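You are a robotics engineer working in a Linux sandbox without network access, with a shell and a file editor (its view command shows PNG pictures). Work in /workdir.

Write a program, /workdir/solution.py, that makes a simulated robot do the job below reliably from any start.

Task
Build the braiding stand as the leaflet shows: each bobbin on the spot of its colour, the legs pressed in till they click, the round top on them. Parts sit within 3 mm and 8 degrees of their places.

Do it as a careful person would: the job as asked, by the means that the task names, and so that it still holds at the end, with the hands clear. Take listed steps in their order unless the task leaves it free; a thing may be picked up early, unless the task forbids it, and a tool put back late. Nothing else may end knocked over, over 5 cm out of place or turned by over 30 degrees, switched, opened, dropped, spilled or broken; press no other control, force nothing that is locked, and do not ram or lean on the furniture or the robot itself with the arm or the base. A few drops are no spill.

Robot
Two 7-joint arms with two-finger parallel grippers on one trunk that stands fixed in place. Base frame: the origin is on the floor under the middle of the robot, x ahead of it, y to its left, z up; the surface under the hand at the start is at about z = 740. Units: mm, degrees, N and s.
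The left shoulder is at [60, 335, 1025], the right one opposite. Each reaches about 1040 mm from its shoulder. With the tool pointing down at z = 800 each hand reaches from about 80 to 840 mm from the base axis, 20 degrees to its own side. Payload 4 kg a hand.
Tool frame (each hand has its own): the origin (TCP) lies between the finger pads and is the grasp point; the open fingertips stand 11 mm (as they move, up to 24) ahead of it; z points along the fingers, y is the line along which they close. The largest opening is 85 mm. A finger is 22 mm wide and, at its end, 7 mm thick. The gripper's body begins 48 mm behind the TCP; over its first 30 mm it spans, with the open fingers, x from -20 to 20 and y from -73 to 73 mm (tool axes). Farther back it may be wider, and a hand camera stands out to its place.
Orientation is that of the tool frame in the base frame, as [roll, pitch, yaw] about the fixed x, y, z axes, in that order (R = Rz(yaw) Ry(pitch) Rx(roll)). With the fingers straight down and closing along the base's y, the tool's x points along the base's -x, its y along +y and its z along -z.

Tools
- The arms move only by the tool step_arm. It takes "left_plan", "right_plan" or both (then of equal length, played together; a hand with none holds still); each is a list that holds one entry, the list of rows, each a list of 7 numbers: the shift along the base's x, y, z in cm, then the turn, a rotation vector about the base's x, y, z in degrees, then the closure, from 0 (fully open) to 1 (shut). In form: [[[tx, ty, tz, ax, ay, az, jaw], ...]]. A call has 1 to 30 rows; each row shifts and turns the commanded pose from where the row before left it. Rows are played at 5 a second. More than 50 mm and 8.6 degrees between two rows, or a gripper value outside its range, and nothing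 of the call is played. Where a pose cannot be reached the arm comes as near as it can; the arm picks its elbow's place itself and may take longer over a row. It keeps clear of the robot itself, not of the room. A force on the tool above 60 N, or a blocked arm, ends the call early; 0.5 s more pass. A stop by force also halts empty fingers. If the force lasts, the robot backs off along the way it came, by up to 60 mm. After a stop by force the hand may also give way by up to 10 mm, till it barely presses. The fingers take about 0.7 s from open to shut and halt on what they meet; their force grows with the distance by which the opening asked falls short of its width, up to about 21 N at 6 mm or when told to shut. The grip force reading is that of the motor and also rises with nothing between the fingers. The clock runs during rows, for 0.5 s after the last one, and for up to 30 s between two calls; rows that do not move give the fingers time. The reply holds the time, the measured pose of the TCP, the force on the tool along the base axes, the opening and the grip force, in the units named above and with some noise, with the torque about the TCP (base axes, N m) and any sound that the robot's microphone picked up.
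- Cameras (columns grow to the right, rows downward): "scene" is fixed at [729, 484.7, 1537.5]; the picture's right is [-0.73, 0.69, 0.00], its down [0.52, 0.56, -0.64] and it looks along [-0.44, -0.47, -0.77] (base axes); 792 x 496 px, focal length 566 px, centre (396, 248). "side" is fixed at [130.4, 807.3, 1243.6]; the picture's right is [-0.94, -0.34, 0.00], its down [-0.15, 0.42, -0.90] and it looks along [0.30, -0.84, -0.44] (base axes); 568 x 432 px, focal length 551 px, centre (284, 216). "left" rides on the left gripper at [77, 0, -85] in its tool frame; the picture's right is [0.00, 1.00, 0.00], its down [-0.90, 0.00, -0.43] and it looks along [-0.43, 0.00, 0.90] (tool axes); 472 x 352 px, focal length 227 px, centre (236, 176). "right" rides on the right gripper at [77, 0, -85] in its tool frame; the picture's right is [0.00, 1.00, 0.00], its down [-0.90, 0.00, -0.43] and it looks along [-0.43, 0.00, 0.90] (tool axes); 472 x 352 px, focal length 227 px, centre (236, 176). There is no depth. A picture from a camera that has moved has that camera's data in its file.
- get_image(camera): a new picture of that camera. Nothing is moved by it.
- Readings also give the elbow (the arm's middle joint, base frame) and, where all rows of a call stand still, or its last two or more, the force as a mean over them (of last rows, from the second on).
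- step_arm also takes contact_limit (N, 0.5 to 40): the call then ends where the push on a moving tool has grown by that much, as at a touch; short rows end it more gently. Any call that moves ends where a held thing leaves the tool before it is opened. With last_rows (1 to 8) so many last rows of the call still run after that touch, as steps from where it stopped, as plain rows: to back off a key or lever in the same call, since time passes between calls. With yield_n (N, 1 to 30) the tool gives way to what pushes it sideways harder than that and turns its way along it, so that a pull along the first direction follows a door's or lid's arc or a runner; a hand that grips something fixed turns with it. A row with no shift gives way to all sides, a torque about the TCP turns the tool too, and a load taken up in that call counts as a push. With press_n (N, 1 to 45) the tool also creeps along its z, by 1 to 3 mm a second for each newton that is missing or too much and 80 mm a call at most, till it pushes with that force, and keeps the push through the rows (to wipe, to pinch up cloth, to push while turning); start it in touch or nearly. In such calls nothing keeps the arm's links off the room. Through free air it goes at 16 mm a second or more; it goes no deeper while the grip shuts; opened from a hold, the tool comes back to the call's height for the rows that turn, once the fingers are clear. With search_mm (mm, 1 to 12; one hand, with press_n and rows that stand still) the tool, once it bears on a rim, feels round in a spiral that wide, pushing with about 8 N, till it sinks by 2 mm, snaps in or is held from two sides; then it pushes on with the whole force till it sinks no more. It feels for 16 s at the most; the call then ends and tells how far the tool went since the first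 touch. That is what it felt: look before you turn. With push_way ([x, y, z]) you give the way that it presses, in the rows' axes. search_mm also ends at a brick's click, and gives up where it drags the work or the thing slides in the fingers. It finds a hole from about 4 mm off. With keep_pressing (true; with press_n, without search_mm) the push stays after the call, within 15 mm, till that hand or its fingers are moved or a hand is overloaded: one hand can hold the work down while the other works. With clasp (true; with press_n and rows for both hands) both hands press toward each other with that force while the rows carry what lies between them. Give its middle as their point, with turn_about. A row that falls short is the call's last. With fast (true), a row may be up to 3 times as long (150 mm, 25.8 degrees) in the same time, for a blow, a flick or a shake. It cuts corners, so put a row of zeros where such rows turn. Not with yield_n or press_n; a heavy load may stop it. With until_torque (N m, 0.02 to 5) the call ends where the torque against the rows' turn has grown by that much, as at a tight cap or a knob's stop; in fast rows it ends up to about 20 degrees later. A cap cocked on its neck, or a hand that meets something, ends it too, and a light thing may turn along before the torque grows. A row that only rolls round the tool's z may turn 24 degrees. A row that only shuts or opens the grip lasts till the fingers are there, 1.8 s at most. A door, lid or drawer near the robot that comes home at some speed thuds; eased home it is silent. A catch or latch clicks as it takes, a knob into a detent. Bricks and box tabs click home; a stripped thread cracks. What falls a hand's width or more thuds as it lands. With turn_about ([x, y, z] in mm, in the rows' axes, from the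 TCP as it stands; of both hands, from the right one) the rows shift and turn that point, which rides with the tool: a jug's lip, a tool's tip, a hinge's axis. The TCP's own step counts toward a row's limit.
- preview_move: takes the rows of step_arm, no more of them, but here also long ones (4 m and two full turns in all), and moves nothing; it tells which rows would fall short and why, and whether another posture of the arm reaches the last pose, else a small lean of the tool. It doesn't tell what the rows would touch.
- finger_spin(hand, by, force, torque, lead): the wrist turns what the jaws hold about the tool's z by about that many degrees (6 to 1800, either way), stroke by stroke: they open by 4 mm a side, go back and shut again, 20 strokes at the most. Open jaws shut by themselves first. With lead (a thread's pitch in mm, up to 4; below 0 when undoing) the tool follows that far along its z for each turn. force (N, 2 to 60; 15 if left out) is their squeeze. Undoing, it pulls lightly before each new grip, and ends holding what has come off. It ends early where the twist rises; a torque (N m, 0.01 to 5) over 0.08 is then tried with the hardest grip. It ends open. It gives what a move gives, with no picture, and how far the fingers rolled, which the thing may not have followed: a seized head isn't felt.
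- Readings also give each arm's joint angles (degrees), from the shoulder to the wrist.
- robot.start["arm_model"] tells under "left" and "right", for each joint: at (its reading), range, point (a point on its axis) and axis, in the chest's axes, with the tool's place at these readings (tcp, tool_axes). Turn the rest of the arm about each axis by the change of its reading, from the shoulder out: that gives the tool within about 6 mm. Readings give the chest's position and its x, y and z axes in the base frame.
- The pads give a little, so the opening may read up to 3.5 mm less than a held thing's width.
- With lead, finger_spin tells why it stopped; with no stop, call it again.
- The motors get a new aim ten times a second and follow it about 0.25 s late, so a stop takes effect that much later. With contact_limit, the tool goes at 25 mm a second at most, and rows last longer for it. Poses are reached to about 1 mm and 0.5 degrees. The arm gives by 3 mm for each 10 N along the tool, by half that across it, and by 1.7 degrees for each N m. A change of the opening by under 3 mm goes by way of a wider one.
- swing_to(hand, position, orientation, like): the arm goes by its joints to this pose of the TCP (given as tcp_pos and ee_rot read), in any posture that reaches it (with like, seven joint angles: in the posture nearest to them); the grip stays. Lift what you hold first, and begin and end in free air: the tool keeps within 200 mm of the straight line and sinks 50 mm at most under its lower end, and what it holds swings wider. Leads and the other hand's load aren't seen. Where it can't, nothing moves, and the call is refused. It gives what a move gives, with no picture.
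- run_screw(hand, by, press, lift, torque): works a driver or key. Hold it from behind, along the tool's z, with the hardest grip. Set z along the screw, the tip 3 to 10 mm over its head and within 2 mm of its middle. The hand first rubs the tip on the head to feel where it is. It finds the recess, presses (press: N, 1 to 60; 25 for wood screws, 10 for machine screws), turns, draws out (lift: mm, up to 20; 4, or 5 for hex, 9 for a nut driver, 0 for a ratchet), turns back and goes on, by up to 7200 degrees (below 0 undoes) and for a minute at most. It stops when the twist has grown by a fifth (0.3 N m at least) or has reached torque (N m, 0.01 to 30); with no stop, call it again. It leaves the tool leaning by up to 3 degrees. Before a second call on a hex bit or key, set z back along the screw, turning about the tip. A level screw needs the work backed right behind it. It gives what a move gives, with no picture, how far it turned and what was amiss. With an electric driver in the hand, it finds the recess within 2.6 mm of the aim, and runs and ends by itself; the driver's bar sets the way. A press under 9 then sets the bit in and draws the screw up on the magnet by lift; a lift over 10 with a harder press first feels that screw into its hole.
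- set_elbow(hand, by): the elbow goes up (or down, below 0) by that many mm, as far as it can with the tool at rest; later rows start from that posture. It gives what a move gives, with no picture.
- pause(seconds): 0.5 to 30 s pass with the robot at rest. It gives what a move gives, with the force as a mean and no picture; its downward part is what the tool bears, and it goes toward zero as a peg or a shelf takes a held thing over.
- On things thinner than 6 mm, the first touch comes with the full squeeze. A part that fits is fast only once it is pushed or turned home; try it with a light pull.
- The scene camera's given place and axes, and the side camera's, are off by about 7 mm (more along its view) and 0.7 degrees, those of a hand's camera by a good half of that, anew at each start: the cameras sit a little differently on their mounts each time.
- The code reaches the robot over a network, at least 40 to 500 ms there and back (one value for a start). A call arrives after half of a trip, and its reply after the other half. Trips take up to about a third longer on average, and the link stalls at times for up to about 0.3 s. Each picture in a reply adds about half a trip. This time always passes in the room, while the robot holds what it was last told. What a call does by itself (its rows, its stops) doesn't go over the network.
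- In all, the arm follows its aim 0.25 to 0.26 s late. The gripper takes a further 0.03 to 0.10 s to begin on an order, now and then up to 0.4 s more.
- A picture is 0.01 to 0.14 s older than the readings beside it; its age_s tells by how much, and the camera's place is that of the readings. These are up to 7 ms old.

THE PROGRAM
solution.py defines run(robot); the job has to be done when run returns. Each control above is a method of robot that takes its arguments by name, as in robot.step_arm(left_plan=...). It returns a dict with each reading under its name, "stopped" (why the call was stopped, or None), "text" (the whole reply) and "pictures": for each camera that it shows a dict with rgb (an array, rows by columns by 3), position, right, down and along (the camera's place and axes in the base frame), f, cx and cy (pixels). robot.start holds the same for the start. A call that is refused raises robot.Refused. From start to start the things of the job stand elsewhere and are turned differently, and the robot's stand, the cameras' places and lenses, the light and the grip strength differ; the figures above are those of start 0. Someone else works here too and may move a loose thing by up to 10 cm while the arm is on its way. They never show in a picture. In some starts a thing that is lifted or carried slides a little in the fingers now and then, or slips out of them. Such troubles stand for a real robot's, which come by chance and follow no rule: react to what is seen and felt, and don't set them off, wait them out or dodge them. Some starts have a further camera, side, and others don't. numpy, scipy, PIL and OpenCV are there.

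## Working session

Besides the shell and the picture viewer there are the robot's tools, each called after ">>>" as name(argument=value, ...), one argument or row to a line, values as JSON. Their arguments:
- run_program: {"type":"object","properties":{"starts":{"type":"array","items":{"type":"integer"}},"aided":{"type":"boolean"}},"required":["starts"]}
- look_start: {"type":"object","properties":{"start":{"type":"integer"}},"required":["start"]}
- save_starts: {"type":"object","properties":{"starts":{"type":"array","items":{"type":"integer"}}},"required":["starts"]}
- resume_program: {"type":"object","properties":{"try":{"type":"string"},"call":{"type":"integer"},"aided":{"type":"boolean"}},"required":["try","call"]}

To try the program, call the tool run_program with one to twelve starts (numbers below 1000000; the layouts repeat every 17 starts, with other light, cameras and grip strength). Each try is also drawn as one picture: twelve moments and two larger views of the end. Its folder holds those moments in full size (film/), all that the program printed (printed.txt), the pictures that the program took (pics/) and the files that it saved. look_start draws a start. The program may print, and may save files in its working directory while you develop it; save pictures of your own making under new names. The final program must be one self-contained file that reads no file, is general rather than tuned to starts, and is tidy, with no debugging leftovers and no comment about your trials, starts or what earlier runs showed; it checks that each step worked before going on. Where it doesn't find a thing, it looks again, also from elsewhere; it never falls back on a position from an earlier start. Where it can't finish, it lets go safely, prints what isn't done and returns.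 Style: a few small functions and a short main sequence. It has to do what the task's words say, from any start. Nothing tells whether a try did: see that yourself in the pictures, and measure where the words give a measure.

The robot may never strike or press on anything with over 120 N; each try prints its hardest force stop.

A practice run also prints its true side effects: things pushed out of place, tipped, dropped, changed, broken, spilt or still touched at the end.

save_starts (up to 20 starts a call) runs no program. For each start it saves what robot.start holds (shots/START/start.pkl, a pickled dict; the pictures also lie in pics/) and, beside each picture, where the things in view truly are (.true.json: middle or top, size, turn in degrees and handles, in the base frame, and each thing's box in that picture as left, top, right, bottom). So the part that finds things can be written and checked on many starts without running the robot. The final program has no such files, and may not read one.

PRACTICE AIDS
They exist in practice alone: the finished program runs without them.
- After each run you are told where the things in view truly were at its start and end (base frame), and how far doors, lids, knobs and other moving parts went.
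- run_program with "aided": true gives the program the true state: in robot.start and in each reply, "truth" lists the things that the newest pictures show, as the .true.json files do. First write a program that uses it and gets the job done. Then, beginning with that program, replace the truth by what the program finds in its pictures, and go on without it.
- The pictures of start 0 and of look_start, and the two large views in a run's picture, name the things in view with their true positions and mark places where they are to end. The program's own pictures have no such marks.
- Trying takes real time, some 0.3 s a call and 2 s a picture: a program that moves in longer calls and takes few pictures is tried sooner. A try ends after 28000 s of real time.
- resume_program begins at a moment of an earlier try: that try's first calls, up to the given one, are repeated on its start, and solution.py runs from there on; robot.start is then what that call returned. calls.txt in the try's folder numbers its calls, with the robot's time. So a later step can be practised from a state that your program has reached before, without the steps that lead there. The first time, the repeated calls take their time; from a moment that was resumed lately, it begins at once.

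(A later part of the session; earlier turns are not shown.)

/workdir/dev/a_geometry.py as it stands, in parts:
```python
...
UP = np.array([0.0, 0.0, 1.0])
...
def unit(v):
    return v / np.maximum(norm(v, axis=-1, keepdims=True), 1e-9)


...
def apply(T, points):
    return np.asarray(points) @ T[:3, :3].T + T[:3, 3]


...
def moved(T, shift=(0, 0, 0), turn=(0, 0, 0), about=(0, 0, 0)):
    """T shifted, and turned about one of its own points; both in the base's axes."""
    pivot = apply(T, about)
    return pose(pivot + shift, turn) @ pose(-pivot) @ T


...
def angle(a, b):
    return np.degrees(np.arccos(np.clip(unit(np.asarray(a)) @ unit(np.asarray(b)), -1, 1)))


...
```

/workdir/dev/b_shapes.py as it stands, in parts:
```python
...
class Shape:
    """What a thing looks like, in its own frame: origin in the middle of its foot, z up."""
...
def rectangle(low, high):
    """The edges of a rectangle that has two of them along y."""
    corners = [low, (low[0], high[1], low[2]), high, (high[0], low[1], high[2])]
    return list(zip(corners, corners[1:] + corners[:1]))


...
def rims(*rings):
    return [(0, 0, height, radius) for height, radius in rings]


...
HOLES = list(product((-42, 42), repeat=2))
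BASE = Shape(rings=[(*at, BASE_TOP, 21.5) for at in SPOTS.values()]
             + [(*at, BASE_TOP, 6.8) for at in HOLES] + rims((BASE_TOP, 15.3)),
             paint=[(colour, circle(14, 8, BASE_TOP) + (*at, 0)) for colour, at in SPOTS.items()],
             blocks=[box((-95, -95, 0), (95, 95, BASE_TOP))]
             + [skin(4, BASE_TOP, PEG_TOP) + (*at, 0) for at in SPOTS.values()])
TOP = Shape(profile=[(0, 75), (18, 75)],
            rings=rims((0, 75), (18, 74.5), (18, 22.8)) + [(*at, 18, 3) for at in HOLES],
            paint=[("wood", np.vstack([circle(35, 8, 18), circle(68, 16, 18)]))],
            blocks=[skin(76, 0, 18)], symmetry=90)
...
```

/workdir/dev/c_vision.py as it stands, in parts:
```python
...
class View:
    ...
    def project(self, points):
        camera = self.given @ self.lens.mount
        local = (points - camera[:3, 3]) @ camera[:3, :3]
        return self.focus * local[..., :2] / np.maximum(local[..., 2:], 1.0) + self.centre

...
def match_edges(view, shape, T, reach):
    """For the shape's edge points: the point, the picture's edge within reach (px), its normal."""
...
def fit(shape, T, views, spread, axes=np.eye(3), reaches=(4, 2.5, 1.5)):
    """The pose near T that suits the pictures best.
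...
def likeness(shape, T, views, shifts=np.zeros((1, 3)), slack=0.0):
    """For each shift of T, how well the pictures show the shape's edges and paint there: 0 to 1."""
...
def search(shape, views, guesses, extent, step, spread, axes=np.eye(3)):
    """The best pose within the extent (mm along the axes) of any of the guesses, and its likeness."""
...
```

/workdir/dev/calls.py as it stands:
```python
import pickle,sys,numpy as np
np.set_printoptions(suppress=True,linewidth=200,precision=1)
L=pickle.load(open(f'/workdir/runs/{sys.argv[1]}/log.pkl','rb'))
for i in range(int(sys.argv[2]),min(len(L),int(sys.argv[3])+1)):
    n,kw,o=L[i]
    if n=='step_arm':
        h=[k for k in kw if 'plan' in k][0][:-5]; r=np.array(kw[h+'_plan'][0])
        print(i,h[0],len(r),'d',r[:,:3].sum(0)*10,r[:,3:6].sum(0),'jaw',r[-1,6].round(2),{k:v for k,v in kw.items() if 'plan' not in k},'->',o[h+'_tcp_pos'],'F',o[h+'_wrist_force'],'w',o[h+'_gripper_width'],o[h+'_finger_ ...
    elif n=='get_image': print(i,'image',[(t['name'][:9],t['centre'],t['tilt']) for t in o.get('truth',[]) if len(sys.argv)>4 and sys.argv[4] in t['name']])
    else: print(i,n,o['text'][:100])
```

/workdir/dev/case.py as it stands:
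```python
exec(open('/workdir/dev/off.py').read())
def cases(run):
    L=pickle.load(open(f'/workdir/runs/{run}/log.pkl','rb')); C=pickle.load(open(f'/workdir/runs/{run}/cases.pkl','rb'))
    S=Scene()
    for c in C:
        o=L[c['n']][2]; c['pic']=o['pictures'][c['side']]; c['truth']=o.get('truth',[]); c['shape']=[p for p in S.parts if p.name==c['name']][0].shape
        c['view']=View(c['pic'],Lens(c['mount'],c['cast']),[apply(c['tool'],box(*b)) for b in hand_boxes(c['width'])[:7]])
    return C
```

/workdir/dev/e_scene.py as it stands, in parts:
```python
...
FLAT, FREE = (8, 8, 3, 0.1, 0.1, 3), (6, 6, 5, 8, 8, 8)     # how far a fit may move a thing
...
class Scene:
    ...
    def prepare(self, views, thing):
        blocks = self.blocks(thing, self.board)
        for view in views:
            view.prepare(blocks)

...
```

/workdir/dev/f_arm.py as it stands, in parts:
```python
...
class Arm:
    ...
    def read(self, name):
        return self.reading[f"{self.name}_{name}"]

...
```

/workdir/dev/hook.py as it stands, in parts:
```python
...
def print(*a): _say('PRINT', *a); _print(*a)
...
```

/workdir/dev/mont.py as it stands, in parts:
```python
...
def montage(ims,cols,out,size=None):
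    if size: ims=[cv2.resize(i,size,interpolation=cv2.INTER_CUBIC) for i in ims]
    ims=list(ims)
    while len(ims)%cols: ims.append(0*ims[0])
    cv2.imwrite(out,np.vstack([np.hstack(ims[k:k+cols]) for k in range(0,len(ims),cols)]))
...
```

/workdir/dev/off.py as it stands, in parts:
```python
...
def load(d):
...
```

View /workdir/tmp/a.png

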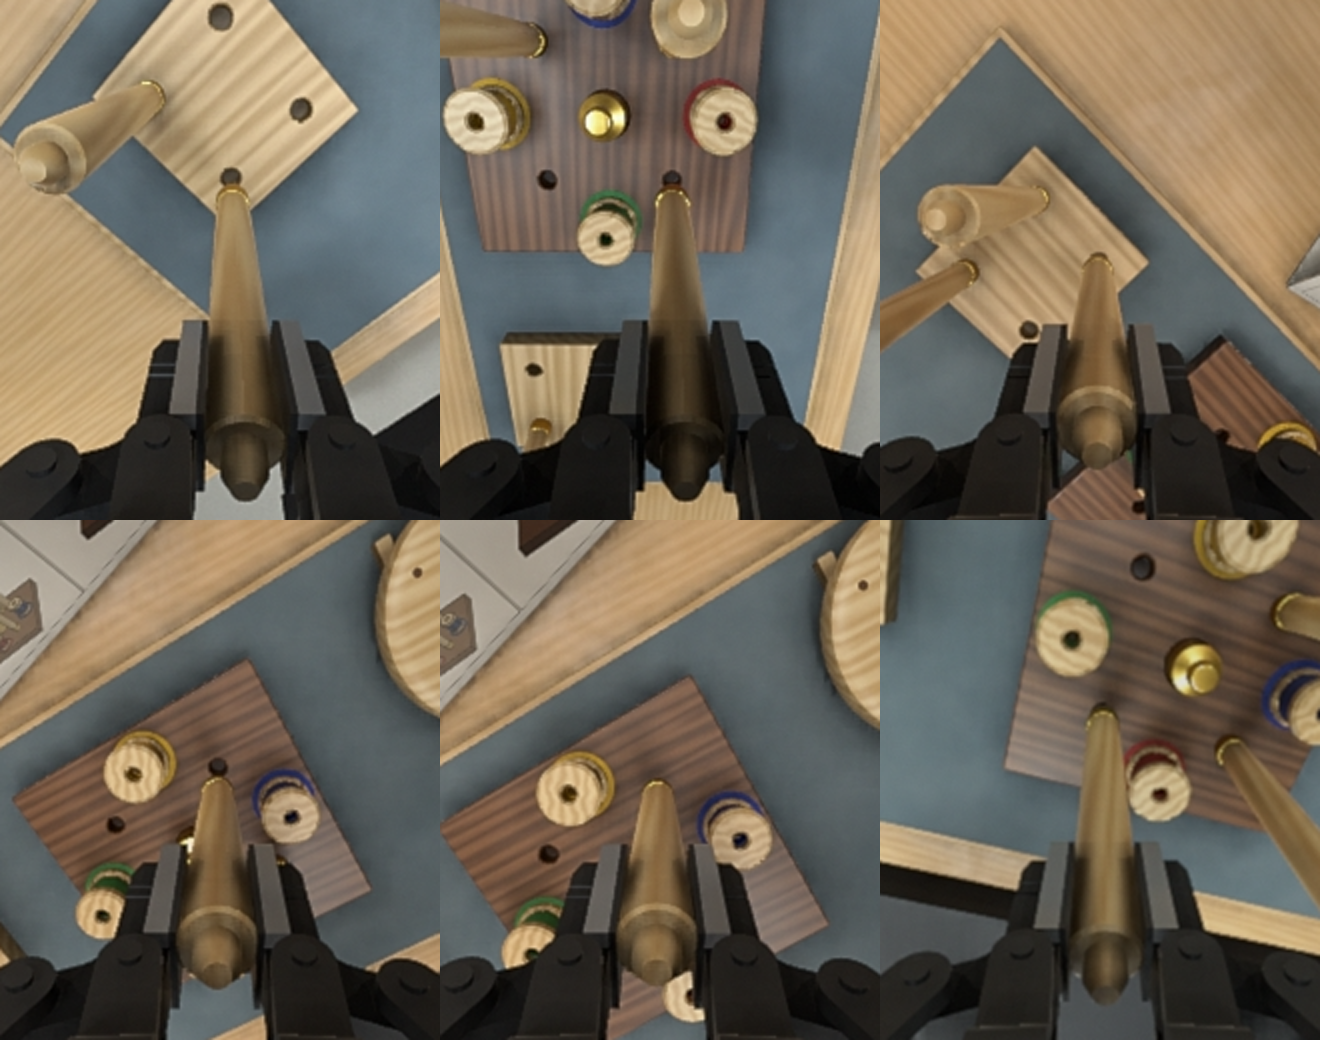

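```bash
cd /workdir && python dev/calls.py 012_start6 96 100 green | cut -c1-250; python dev/calls.py 012_start6 115 118 green | cut -c1-250;python dev/calls.py 012_start6 133 137 green | cut -c1-250; cat > dev/slides.py <<'E'
import re,sys,glob,numpy as np
np.set_printoptions(suppress=True,precision=1)
for f in sorted(glob.glob(f'/workdir/runs/{sys.argv[1]}*/trace.txt')):
    prev=None;name=''
    for l in open(f):
        if '=====' in l: prev=None;name=l.split('=====')[1][:16]
        m=re.search(r'TRUE \[([^\]]*)\].*tilt ([\d.]+)/(\d+)',l)
        if m:
            v=np.array(m[1].split(),float)
            if prev is not None and np.linalg.norm(v-prev)>2.2: print(f.split('/')[-2],l.split(']')[0],name,prev,'->',v,'tilt',m[3])
            prev=v
        if 'left the tool' in l: print(f.split('/')[-2],l.split(']')[0],name,'SLIP',l.split('>')[1][:40])
E
python dev/slides.py 012; cat > tmp/v.py <<'E'
exec(open('/workdir/dev/case.py').read())
ims=[]
for run,ns in (('012_start6',(97,115)),('012_start5',(155,169,192,206))):
    L=pickle.load(open(f'/workdir/runs/{run}/log.pkl','rb'))
    for n in ns:
        ims.append(list(L[n][2]['pictures'].values())[0]['rgb'][...,::-1])
montage(ims,3,'tmp/a.png')
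E
python tmp/v.py; grep -h -A12 '"braiding stand base"' start0/pics/000_scene.true.json 2>/dev/null | tr -d '\n ' | cut -c1-300; python -c "
import pickle
L=pickle.load(open('runs/012_start6/log.pkl','rb'))
for t in L[0][2]['truth']: print(t)" | cut -c1-220 | sort | awk '!s[$2$3$4]++'
```

```text
96 r 4 d [  0.1  69.5 -20.1] [-0.3 -0.  -0.1] jaw 0.41 {} -> [436.5, -315.1, 828.2] F [0.3, 0.0, 0.0] w 50.1 0.0 t 166.1  []
97 image [('green sil', [435.0, -323.0, 759.0], 0)]
98 r 2 d [ -1.9  -5.8 -20.2] [ 0.1 -0.2 -0.1] jaw 0.41 {} -> [433.8, -319.9, 809.1] F [0.2, -0.1, 1.1] w 50.1 0.1 t 167.5  []
99 r 3 d [  0.8  -1.  -41.1] [ 0.3  0.2 -0.1] jaw 0.41 {'contact_limit': 4} -> [434.8, -321.3, 772.7] F [0.1, 0.3, 1.1] w 50.6 0.4 t 170.1 stopped in row 3 (right hand): the force on the tool changed by as muc []
100 r 3 d [ 0.   0.  47.3] [0. 0. 0.] jaw 0.41 {} -> [435.1, -322.1, 819.7] F [0.1, -0.7, 0.0] w 50.0 0.0 t 171.4  []
115 image [('green sil', [435.0, -323.0, 759.0], 0)]
116 r 2 d [  2.3  -2.9 -15.1] [ 0.2  0.1 -0.1] jaw 0.41 {} -> [437.0, -321.2, 810.5] F [-0.4, -1.0, -0.2] w 50.0 0.1 t 196.1  []
117 r 3 d [ -0.2  -0.6 -40.8] [-0.  -0.2  0.4] jaw 0.41 {'contact_limit': 4} -> [436.3, -321.1, 772.6] F [0.0, -0.3, 1.1] w 50.0 0.0 t 198.7 stopped in row 3 (right hand): the force on the tool changed by as muc []
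118 r 3 d [ 0.   0.  47.4] [ 0.  0. -0.] jaw 0.41 {} -> [436.2, -320.1, 820.1] F [0.2, -0.2, 0.7] w 50.0 0.1 t 200.0  []
133 image [('green sil', [435.0, -323.0, 759.0], 0)]
134 r 2 d [-0.3  0.5 -9.6] [-0.1 -0.2 -0.1] jaw 0.41 {} -> [437.2, -321.9, 818.1] F [1.1, 0.5, -0.3] w 50.0 0.0 t 224.7  []
135 r 3 d [ -0.4  -0.1 -40.2] [ 0.1  0.3 -0.1] jaw 0.41 {'contact_limit': 4} -> [436.4, -321.3, 777.1] F [-0.5, 0.1, 0.1] w 50.0 0.1 t 227.2  []
136 r 4 d [0. 0. 0.] [0. 0. 0.] jaw 1.0 {} -> [436.4, -321.1, 777.5] F [-0.2, -1.0, -0.5] w 35.7 32.2 t 229.3  []
137 r 3 d [ 0.  0. 45.] [ 0. -0.  0.] jaw 1.0 {} -> [436.8, -320.4, 823.7] F [0.7, -0.4, -0.7] w 35.7 32.1 t 230.7  []
012_start2 [165 245s p52  blue bobbin lef [0.1 0.4 5.5] -> [-0.3  0.2  9.9] tilt 1
012_start4 [337 438s p99  leg 3 left [458 [16.4  0.  80.4] -> [33.7 -1.  73.5] tilt 18
012_start4 [360 478s p107  leg 3 left [458 SLIP  heard: thud, thud | stopped in row 12 (
012_start4 [389 519s p115  leg 3 left [387 [-2.3  1.2 82. ] -> [-4.2  2.2 81.2] tilt 2
012_start6 [145 239s p48  green bobbin ri [-2.2  0.5 17.5] -> [-2.6 -0.4 21.5] tilt 1
{'name': 'blue silk bobbin', 'centre': [493.0, 402.0, 771.0], 'size': [36.0, 36.0, 38.0], 'yaw': 22.0, 'tilt': 0, 'foot_top_z': [752.0, 790.0]}
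{'name': 'braiding stand base', 'centre': [510.0, 55.0, 773.0], 'size': [190.0, 190.0, 42.0], 'yaw': -90.0, 'tilt': 0, 'foot_top_z': [752.0, 794.0]}
{'name': 'braiding stand board', 'centre': [490.0, 55.0, 756.0], 'size': [720.0, 310.0, 32.0], 'yaw': -90.0, 'tilt': 0, 'foot_top_z': [740.0, 772.0]}
{'name': 'braiding stand leaflet', 'centre': [789.0, 87.0, 873.0], 'size': [420.0, 193.0, 265.0], 'yaw': -97.0, 'tilt': 0, 'foot_top_z': [740.0, 1005.0]}
{'name': 'brass counterweight', 'centre': [387.0, -171.0, 776.0], 'size': [28.0, 28.0, 48.0], 'yaw': -38.0, 'tilt': 0, 'foot_top_z': [752.0, 800.0]}
{'name': 'green silk bobbin', 'centre': [435.0, -323.0, 759.0], 'size': [36.0, 36.0, 38.0], 'yaw': -9.0, 'tilt': 0, 'foot_top_z': [740.0, 778.0]}
{'name': 'red silk bobbin', 'centre': [443.0, -238.0, 771.0], 'size': [36.0, 36.0, 38.0], 'yaw': -19.0, 'tilt': 0, 'foot_top_z': [752.0, 790.0]}
{'name': 'round braiding top', 'centre': [555.0, -190.0, 773.0], 'size': [150.0, 150.0, 18.0], 'yaw': -90.0, 'tilt': 0, 'foot_top_z': [764.0, 782.0]}
{'name': 'stand leg', 'centre': [510.0, 255.0, 860.0], 'size': [18.0, 18.0, 204.0], 'yaw': -90.0, 'tilt': 0, 'foot_top_z': [758.0, 962.0]}
{'name': 'yellow silk bobbin', 'centre': [427.0, 312.0, 771.0], 'size': [36.0, 36.0, 38.0], 'yaw': -13.0, 'tilt': 0, 'foot_top_z': [752.0, 790.0]}
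```

View /workdir/tmp/a.png

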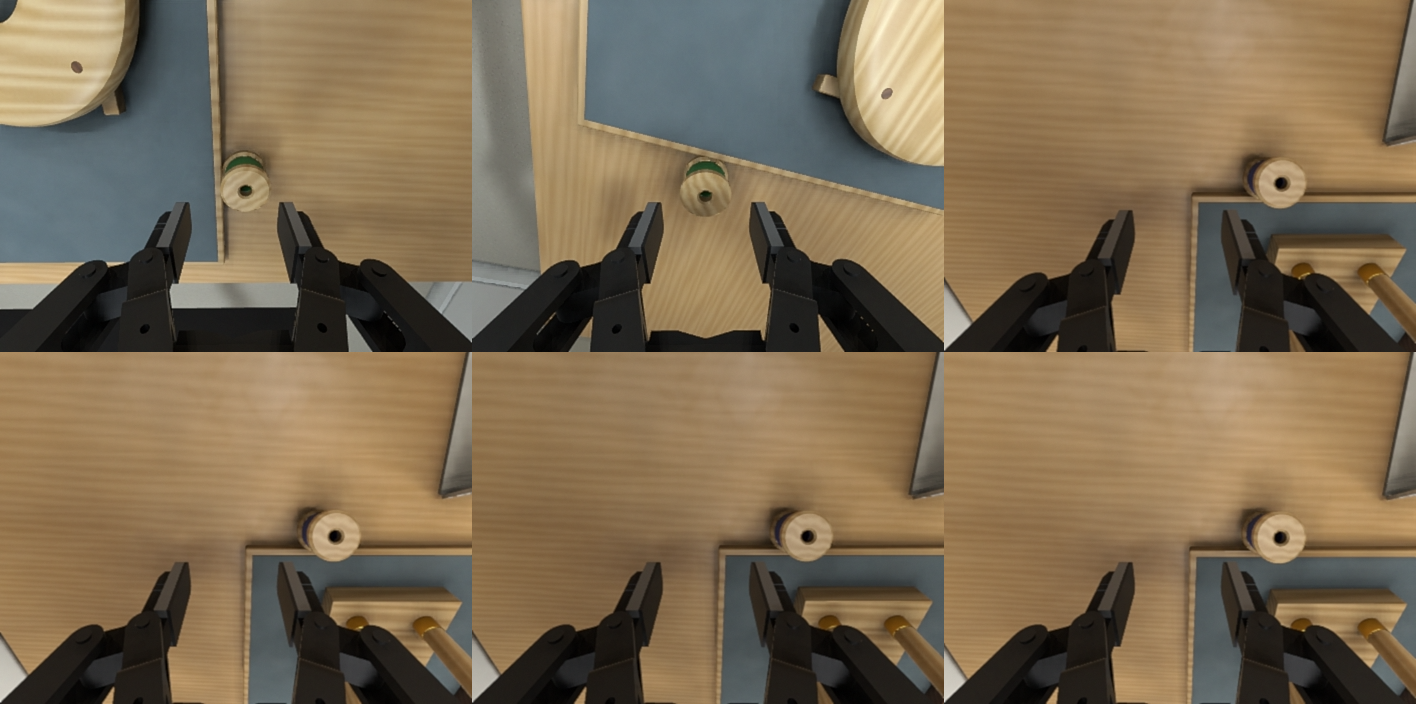

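```bash
cd /workdir && python dev/calls.py 012_start4 332 336 | cut -c1-200; cat > tmp/v.py <<'E'
exec(open('/workdir/dev/case.py').read())
from dataclasses import replace
for s in (1,3,8):
    L=pickle.load(open(f'/workdir/runs/012_start{s}/log.pkl','rb'))
    T={}
    for n,kw,o in L:
        for t in o.get('truth',[]):
            if 'bobbin' in t['name']: T.setdefault(t['name'],[]).append(t['tilt'])
    print(s,{k[:4]:(v[0],v[-1]) for k,v in T.items()})
# base outline residuals, top radii
res={};rt={}
for s in (1,2,3,6,8):
    for c in cases(f'012_start{s}'):
        v=c['view']
        if c['shape'] is not TOP and c['name'][:3] in('cou','red','gre'):
            v.prepare(c['blocks']+[apply(c['tool']@c['grip'],b) for b in c['shape'].blocks])
            T=fit(BASE,c['base'],[v],(2,2,1,.1,.1,1))
            if likeness(BASE,T,[v])[0]<.7: continue
            for k,(a,b) in enumerate(rectangle((-95,-95,20),(95,95,20))):
                sh=Shape(lines=[(a,b)]);p,e,n=match_edges(v,sh,T,3)
                if len(p)>8:
                    out=unit(np.add(a,b)*(1,1,0))
                    P=apply(T,p);d=((v.project(apply(T,p+out))-v.project(P))*n).sum(1)
                    facing=(apply(inv(T),v.eye)@out)>95
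                    res.setdefault(facing,[]).append(np.median(((e-v.project(P))*n).sum(1)/d))
        if c['shape'] is TOP:
            tt=[t for t in c['truth'] if 'top' in t['name']][0]
            T=c['tool']@c['grip'];T=moved(T,tt['centre']-apply(T,TOP.middle));v.prepare([])
            T=fit(TOP,T,[v],(2,2,.01,1,1,2))
            for ring in [(0,75),(18,74.5),(18,22.8)]:
                p,e,n=match_edges(v,Shape(profile=TOP.profile,rings=rims(ring)),T,3)
                if len(p)>4:
                    P=apply(T,p);d=((v.project(apply(T,p+unit(p*(1,1,0))))-v.project(P))*n).sum(1)
                    rt.setdefault(ring,[]).append(np.median(((e-v.project(P))*n).sum(1)/d))
for k,r in {**res,**rt}.items(): print(k,len(r),np.percentile(r,[10,50,90]))
E
python tmp/v.py
```

```text
332 l 4 d [0. 0. 0.] [0. 0. 0.] jaw 1.0 {} -> [459.5, -54.1, 942.5] F [-0.1, 0.0, -0.3] w 18.2 23.7 t 435.6  []
333 l 3 d [ 0.  0. 45.] [ 0. -0. -0.] jaw 1.0 {} -> [458.9, -54.5, 987.3] F [0.4, 0.3, -7.1] w 17.8 23.5 t 436.7  []
334 image []
335 preview_move every row is in reach
336 l 4 d [1.5 3.8 6.4] [-6.3 14.  14.8] jaw 1.0 {} -> [460.5, -49.9, 993.8] F [-0.5, 0.3, -7.6] w 17.8 23.4 t 438.5  []
1 {'red ': (90, 180), 'blue': (0, 0), 'yell': (0, 0), 'gree': (0, 0)}
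3 {'red ': (90, 180), 'blue': (0, 0), 'yell': (0, 0), 'gree': (0, 0)}
8 {'red ': (0, 0), 'blue': (90, 180), 'yell': (0, 0), 'gree': (0, 0)}
False 119 [-2.07 -1.13 -0.34]
True 28 [-1.11 -0.31  1.19]
(0, 75) 20 [-0.38 -0.01  0.24]
(18, 74.5) 20 [-0.45 -0.17  0.07]
(18, 22.8) 20 [-0.12  0.08  0.44]
```

```bash
cd /workdir && grep -h "===== red\|===== blue" runs/012_start[138]/trace.txt | cut -c1-150; cat > tmp/v.py <<'E'
exec(open('/workdir/dev/case.py').read())
from dataclasses import replace
C=[c for s in (1,2,3,6,7,8) for c in cases(f'012_start{s}') if c['shape'] is TOP]
holes=[(*at,18,3) for at in HOLES]
for name,rings in dict(now=TOP.rings,a=rims((0,75),(18,74),(18,22.8))+holes,b=rims((1,75),(17,75),(18,22.8))+holes,c=rims((1,75),(18,74),(18,22.5))+holes,d=rims((1,74.6),(18,74),(18,22.8))+holes,e=rims((18,74.3),(18,22.8))+holes,f=rims((0,74),(18,73.7),(18,22.8))+holes).items():
    sh=replace(TOP,rings=rings);E=[]
    for c in C:
        v=c['view'];tt=[t for t in c['truth'] if 'top' in t['name']][0]
        T=c['tool']@c['grip'];T=moved(T,tt['centre']-apply(T,TOP.middle));v.prepare([])
        T=fit(sh,T,[v],FREE);E.append([*(c['tool'][:3,:3].T@(apply(T,TOP.middle)-tt['centre'])),angle(T[:3,2],UP)-tt['tilt'],likeness(sh,T,[v])[0]])
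    print(name,np.mean(E,0),np.std(E,0))
E
python tmp/v.py
```

```text
[65 121s p23] choose_grasp ===== red bobbin left [ 376.3 -443.3  766.2] z [ 0.6 -8.  -5.9] posture [612.4  21.6 126.5] 
[148 233s p46] choose_grasp ===== blue bobbin left [660.5 218.6 777.6] z [ -0.   0. -10.] posture [614.8  56.7  19. ] 
[72 132s p23] choose_grasp ===== red bobbin left [ 270.7 -496.6  769.9] z [ 0.4 -5.4 -8.4] posture [692.   35.6  20.6] 
[173 270s p54] choose_grasp ===== blue bobbin left [ 266.2 -116.4  777.4] z [ -0.   0. -10.] posture [500.2  40.3 -50.4] 
[72 139s p24] choose_grasp ===== red bobbin left [ 289.6 -108.4  778.8] z [  0.   0. -10.] posture [503.4  40.8 102.4] 
[148 235s p45] choose_grasp ===== blue bobbin right [633.  280.8 767.5] z [ 6.9 -0.  -7.3] posture [715.1  56.5  81. ] 
now [-0.4   0.26  0.46  0.44  0.62] [0.4  0.97 0.82 1.58 0.1 ]
a [-0.22  0.3   0.2   0.32  0.65] [0.47 1.06 0.69 1.36 0.1 ]
b [-0.33  0.35 -0.1   0.69  0.63] [0.48 0.93 0.95 1.6  0.08]
c [-0.21  0.33  0.21  0.37  0.64] [0.44 1.01 0.6  1.33 0.11]
d [-0.2   0.32  0.25  0.48  0.62] [0.43 1.01 0.65 1.3  0.1 ]
e [-0.3   0.24  0.43  0.49  0.6 ] [0.37 1.02 0.79 1.44 0.09]
f [-0.1   0.26  0.1   0.41  0.61] [0.4  0.95 0.59 1.31 0.11]
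```

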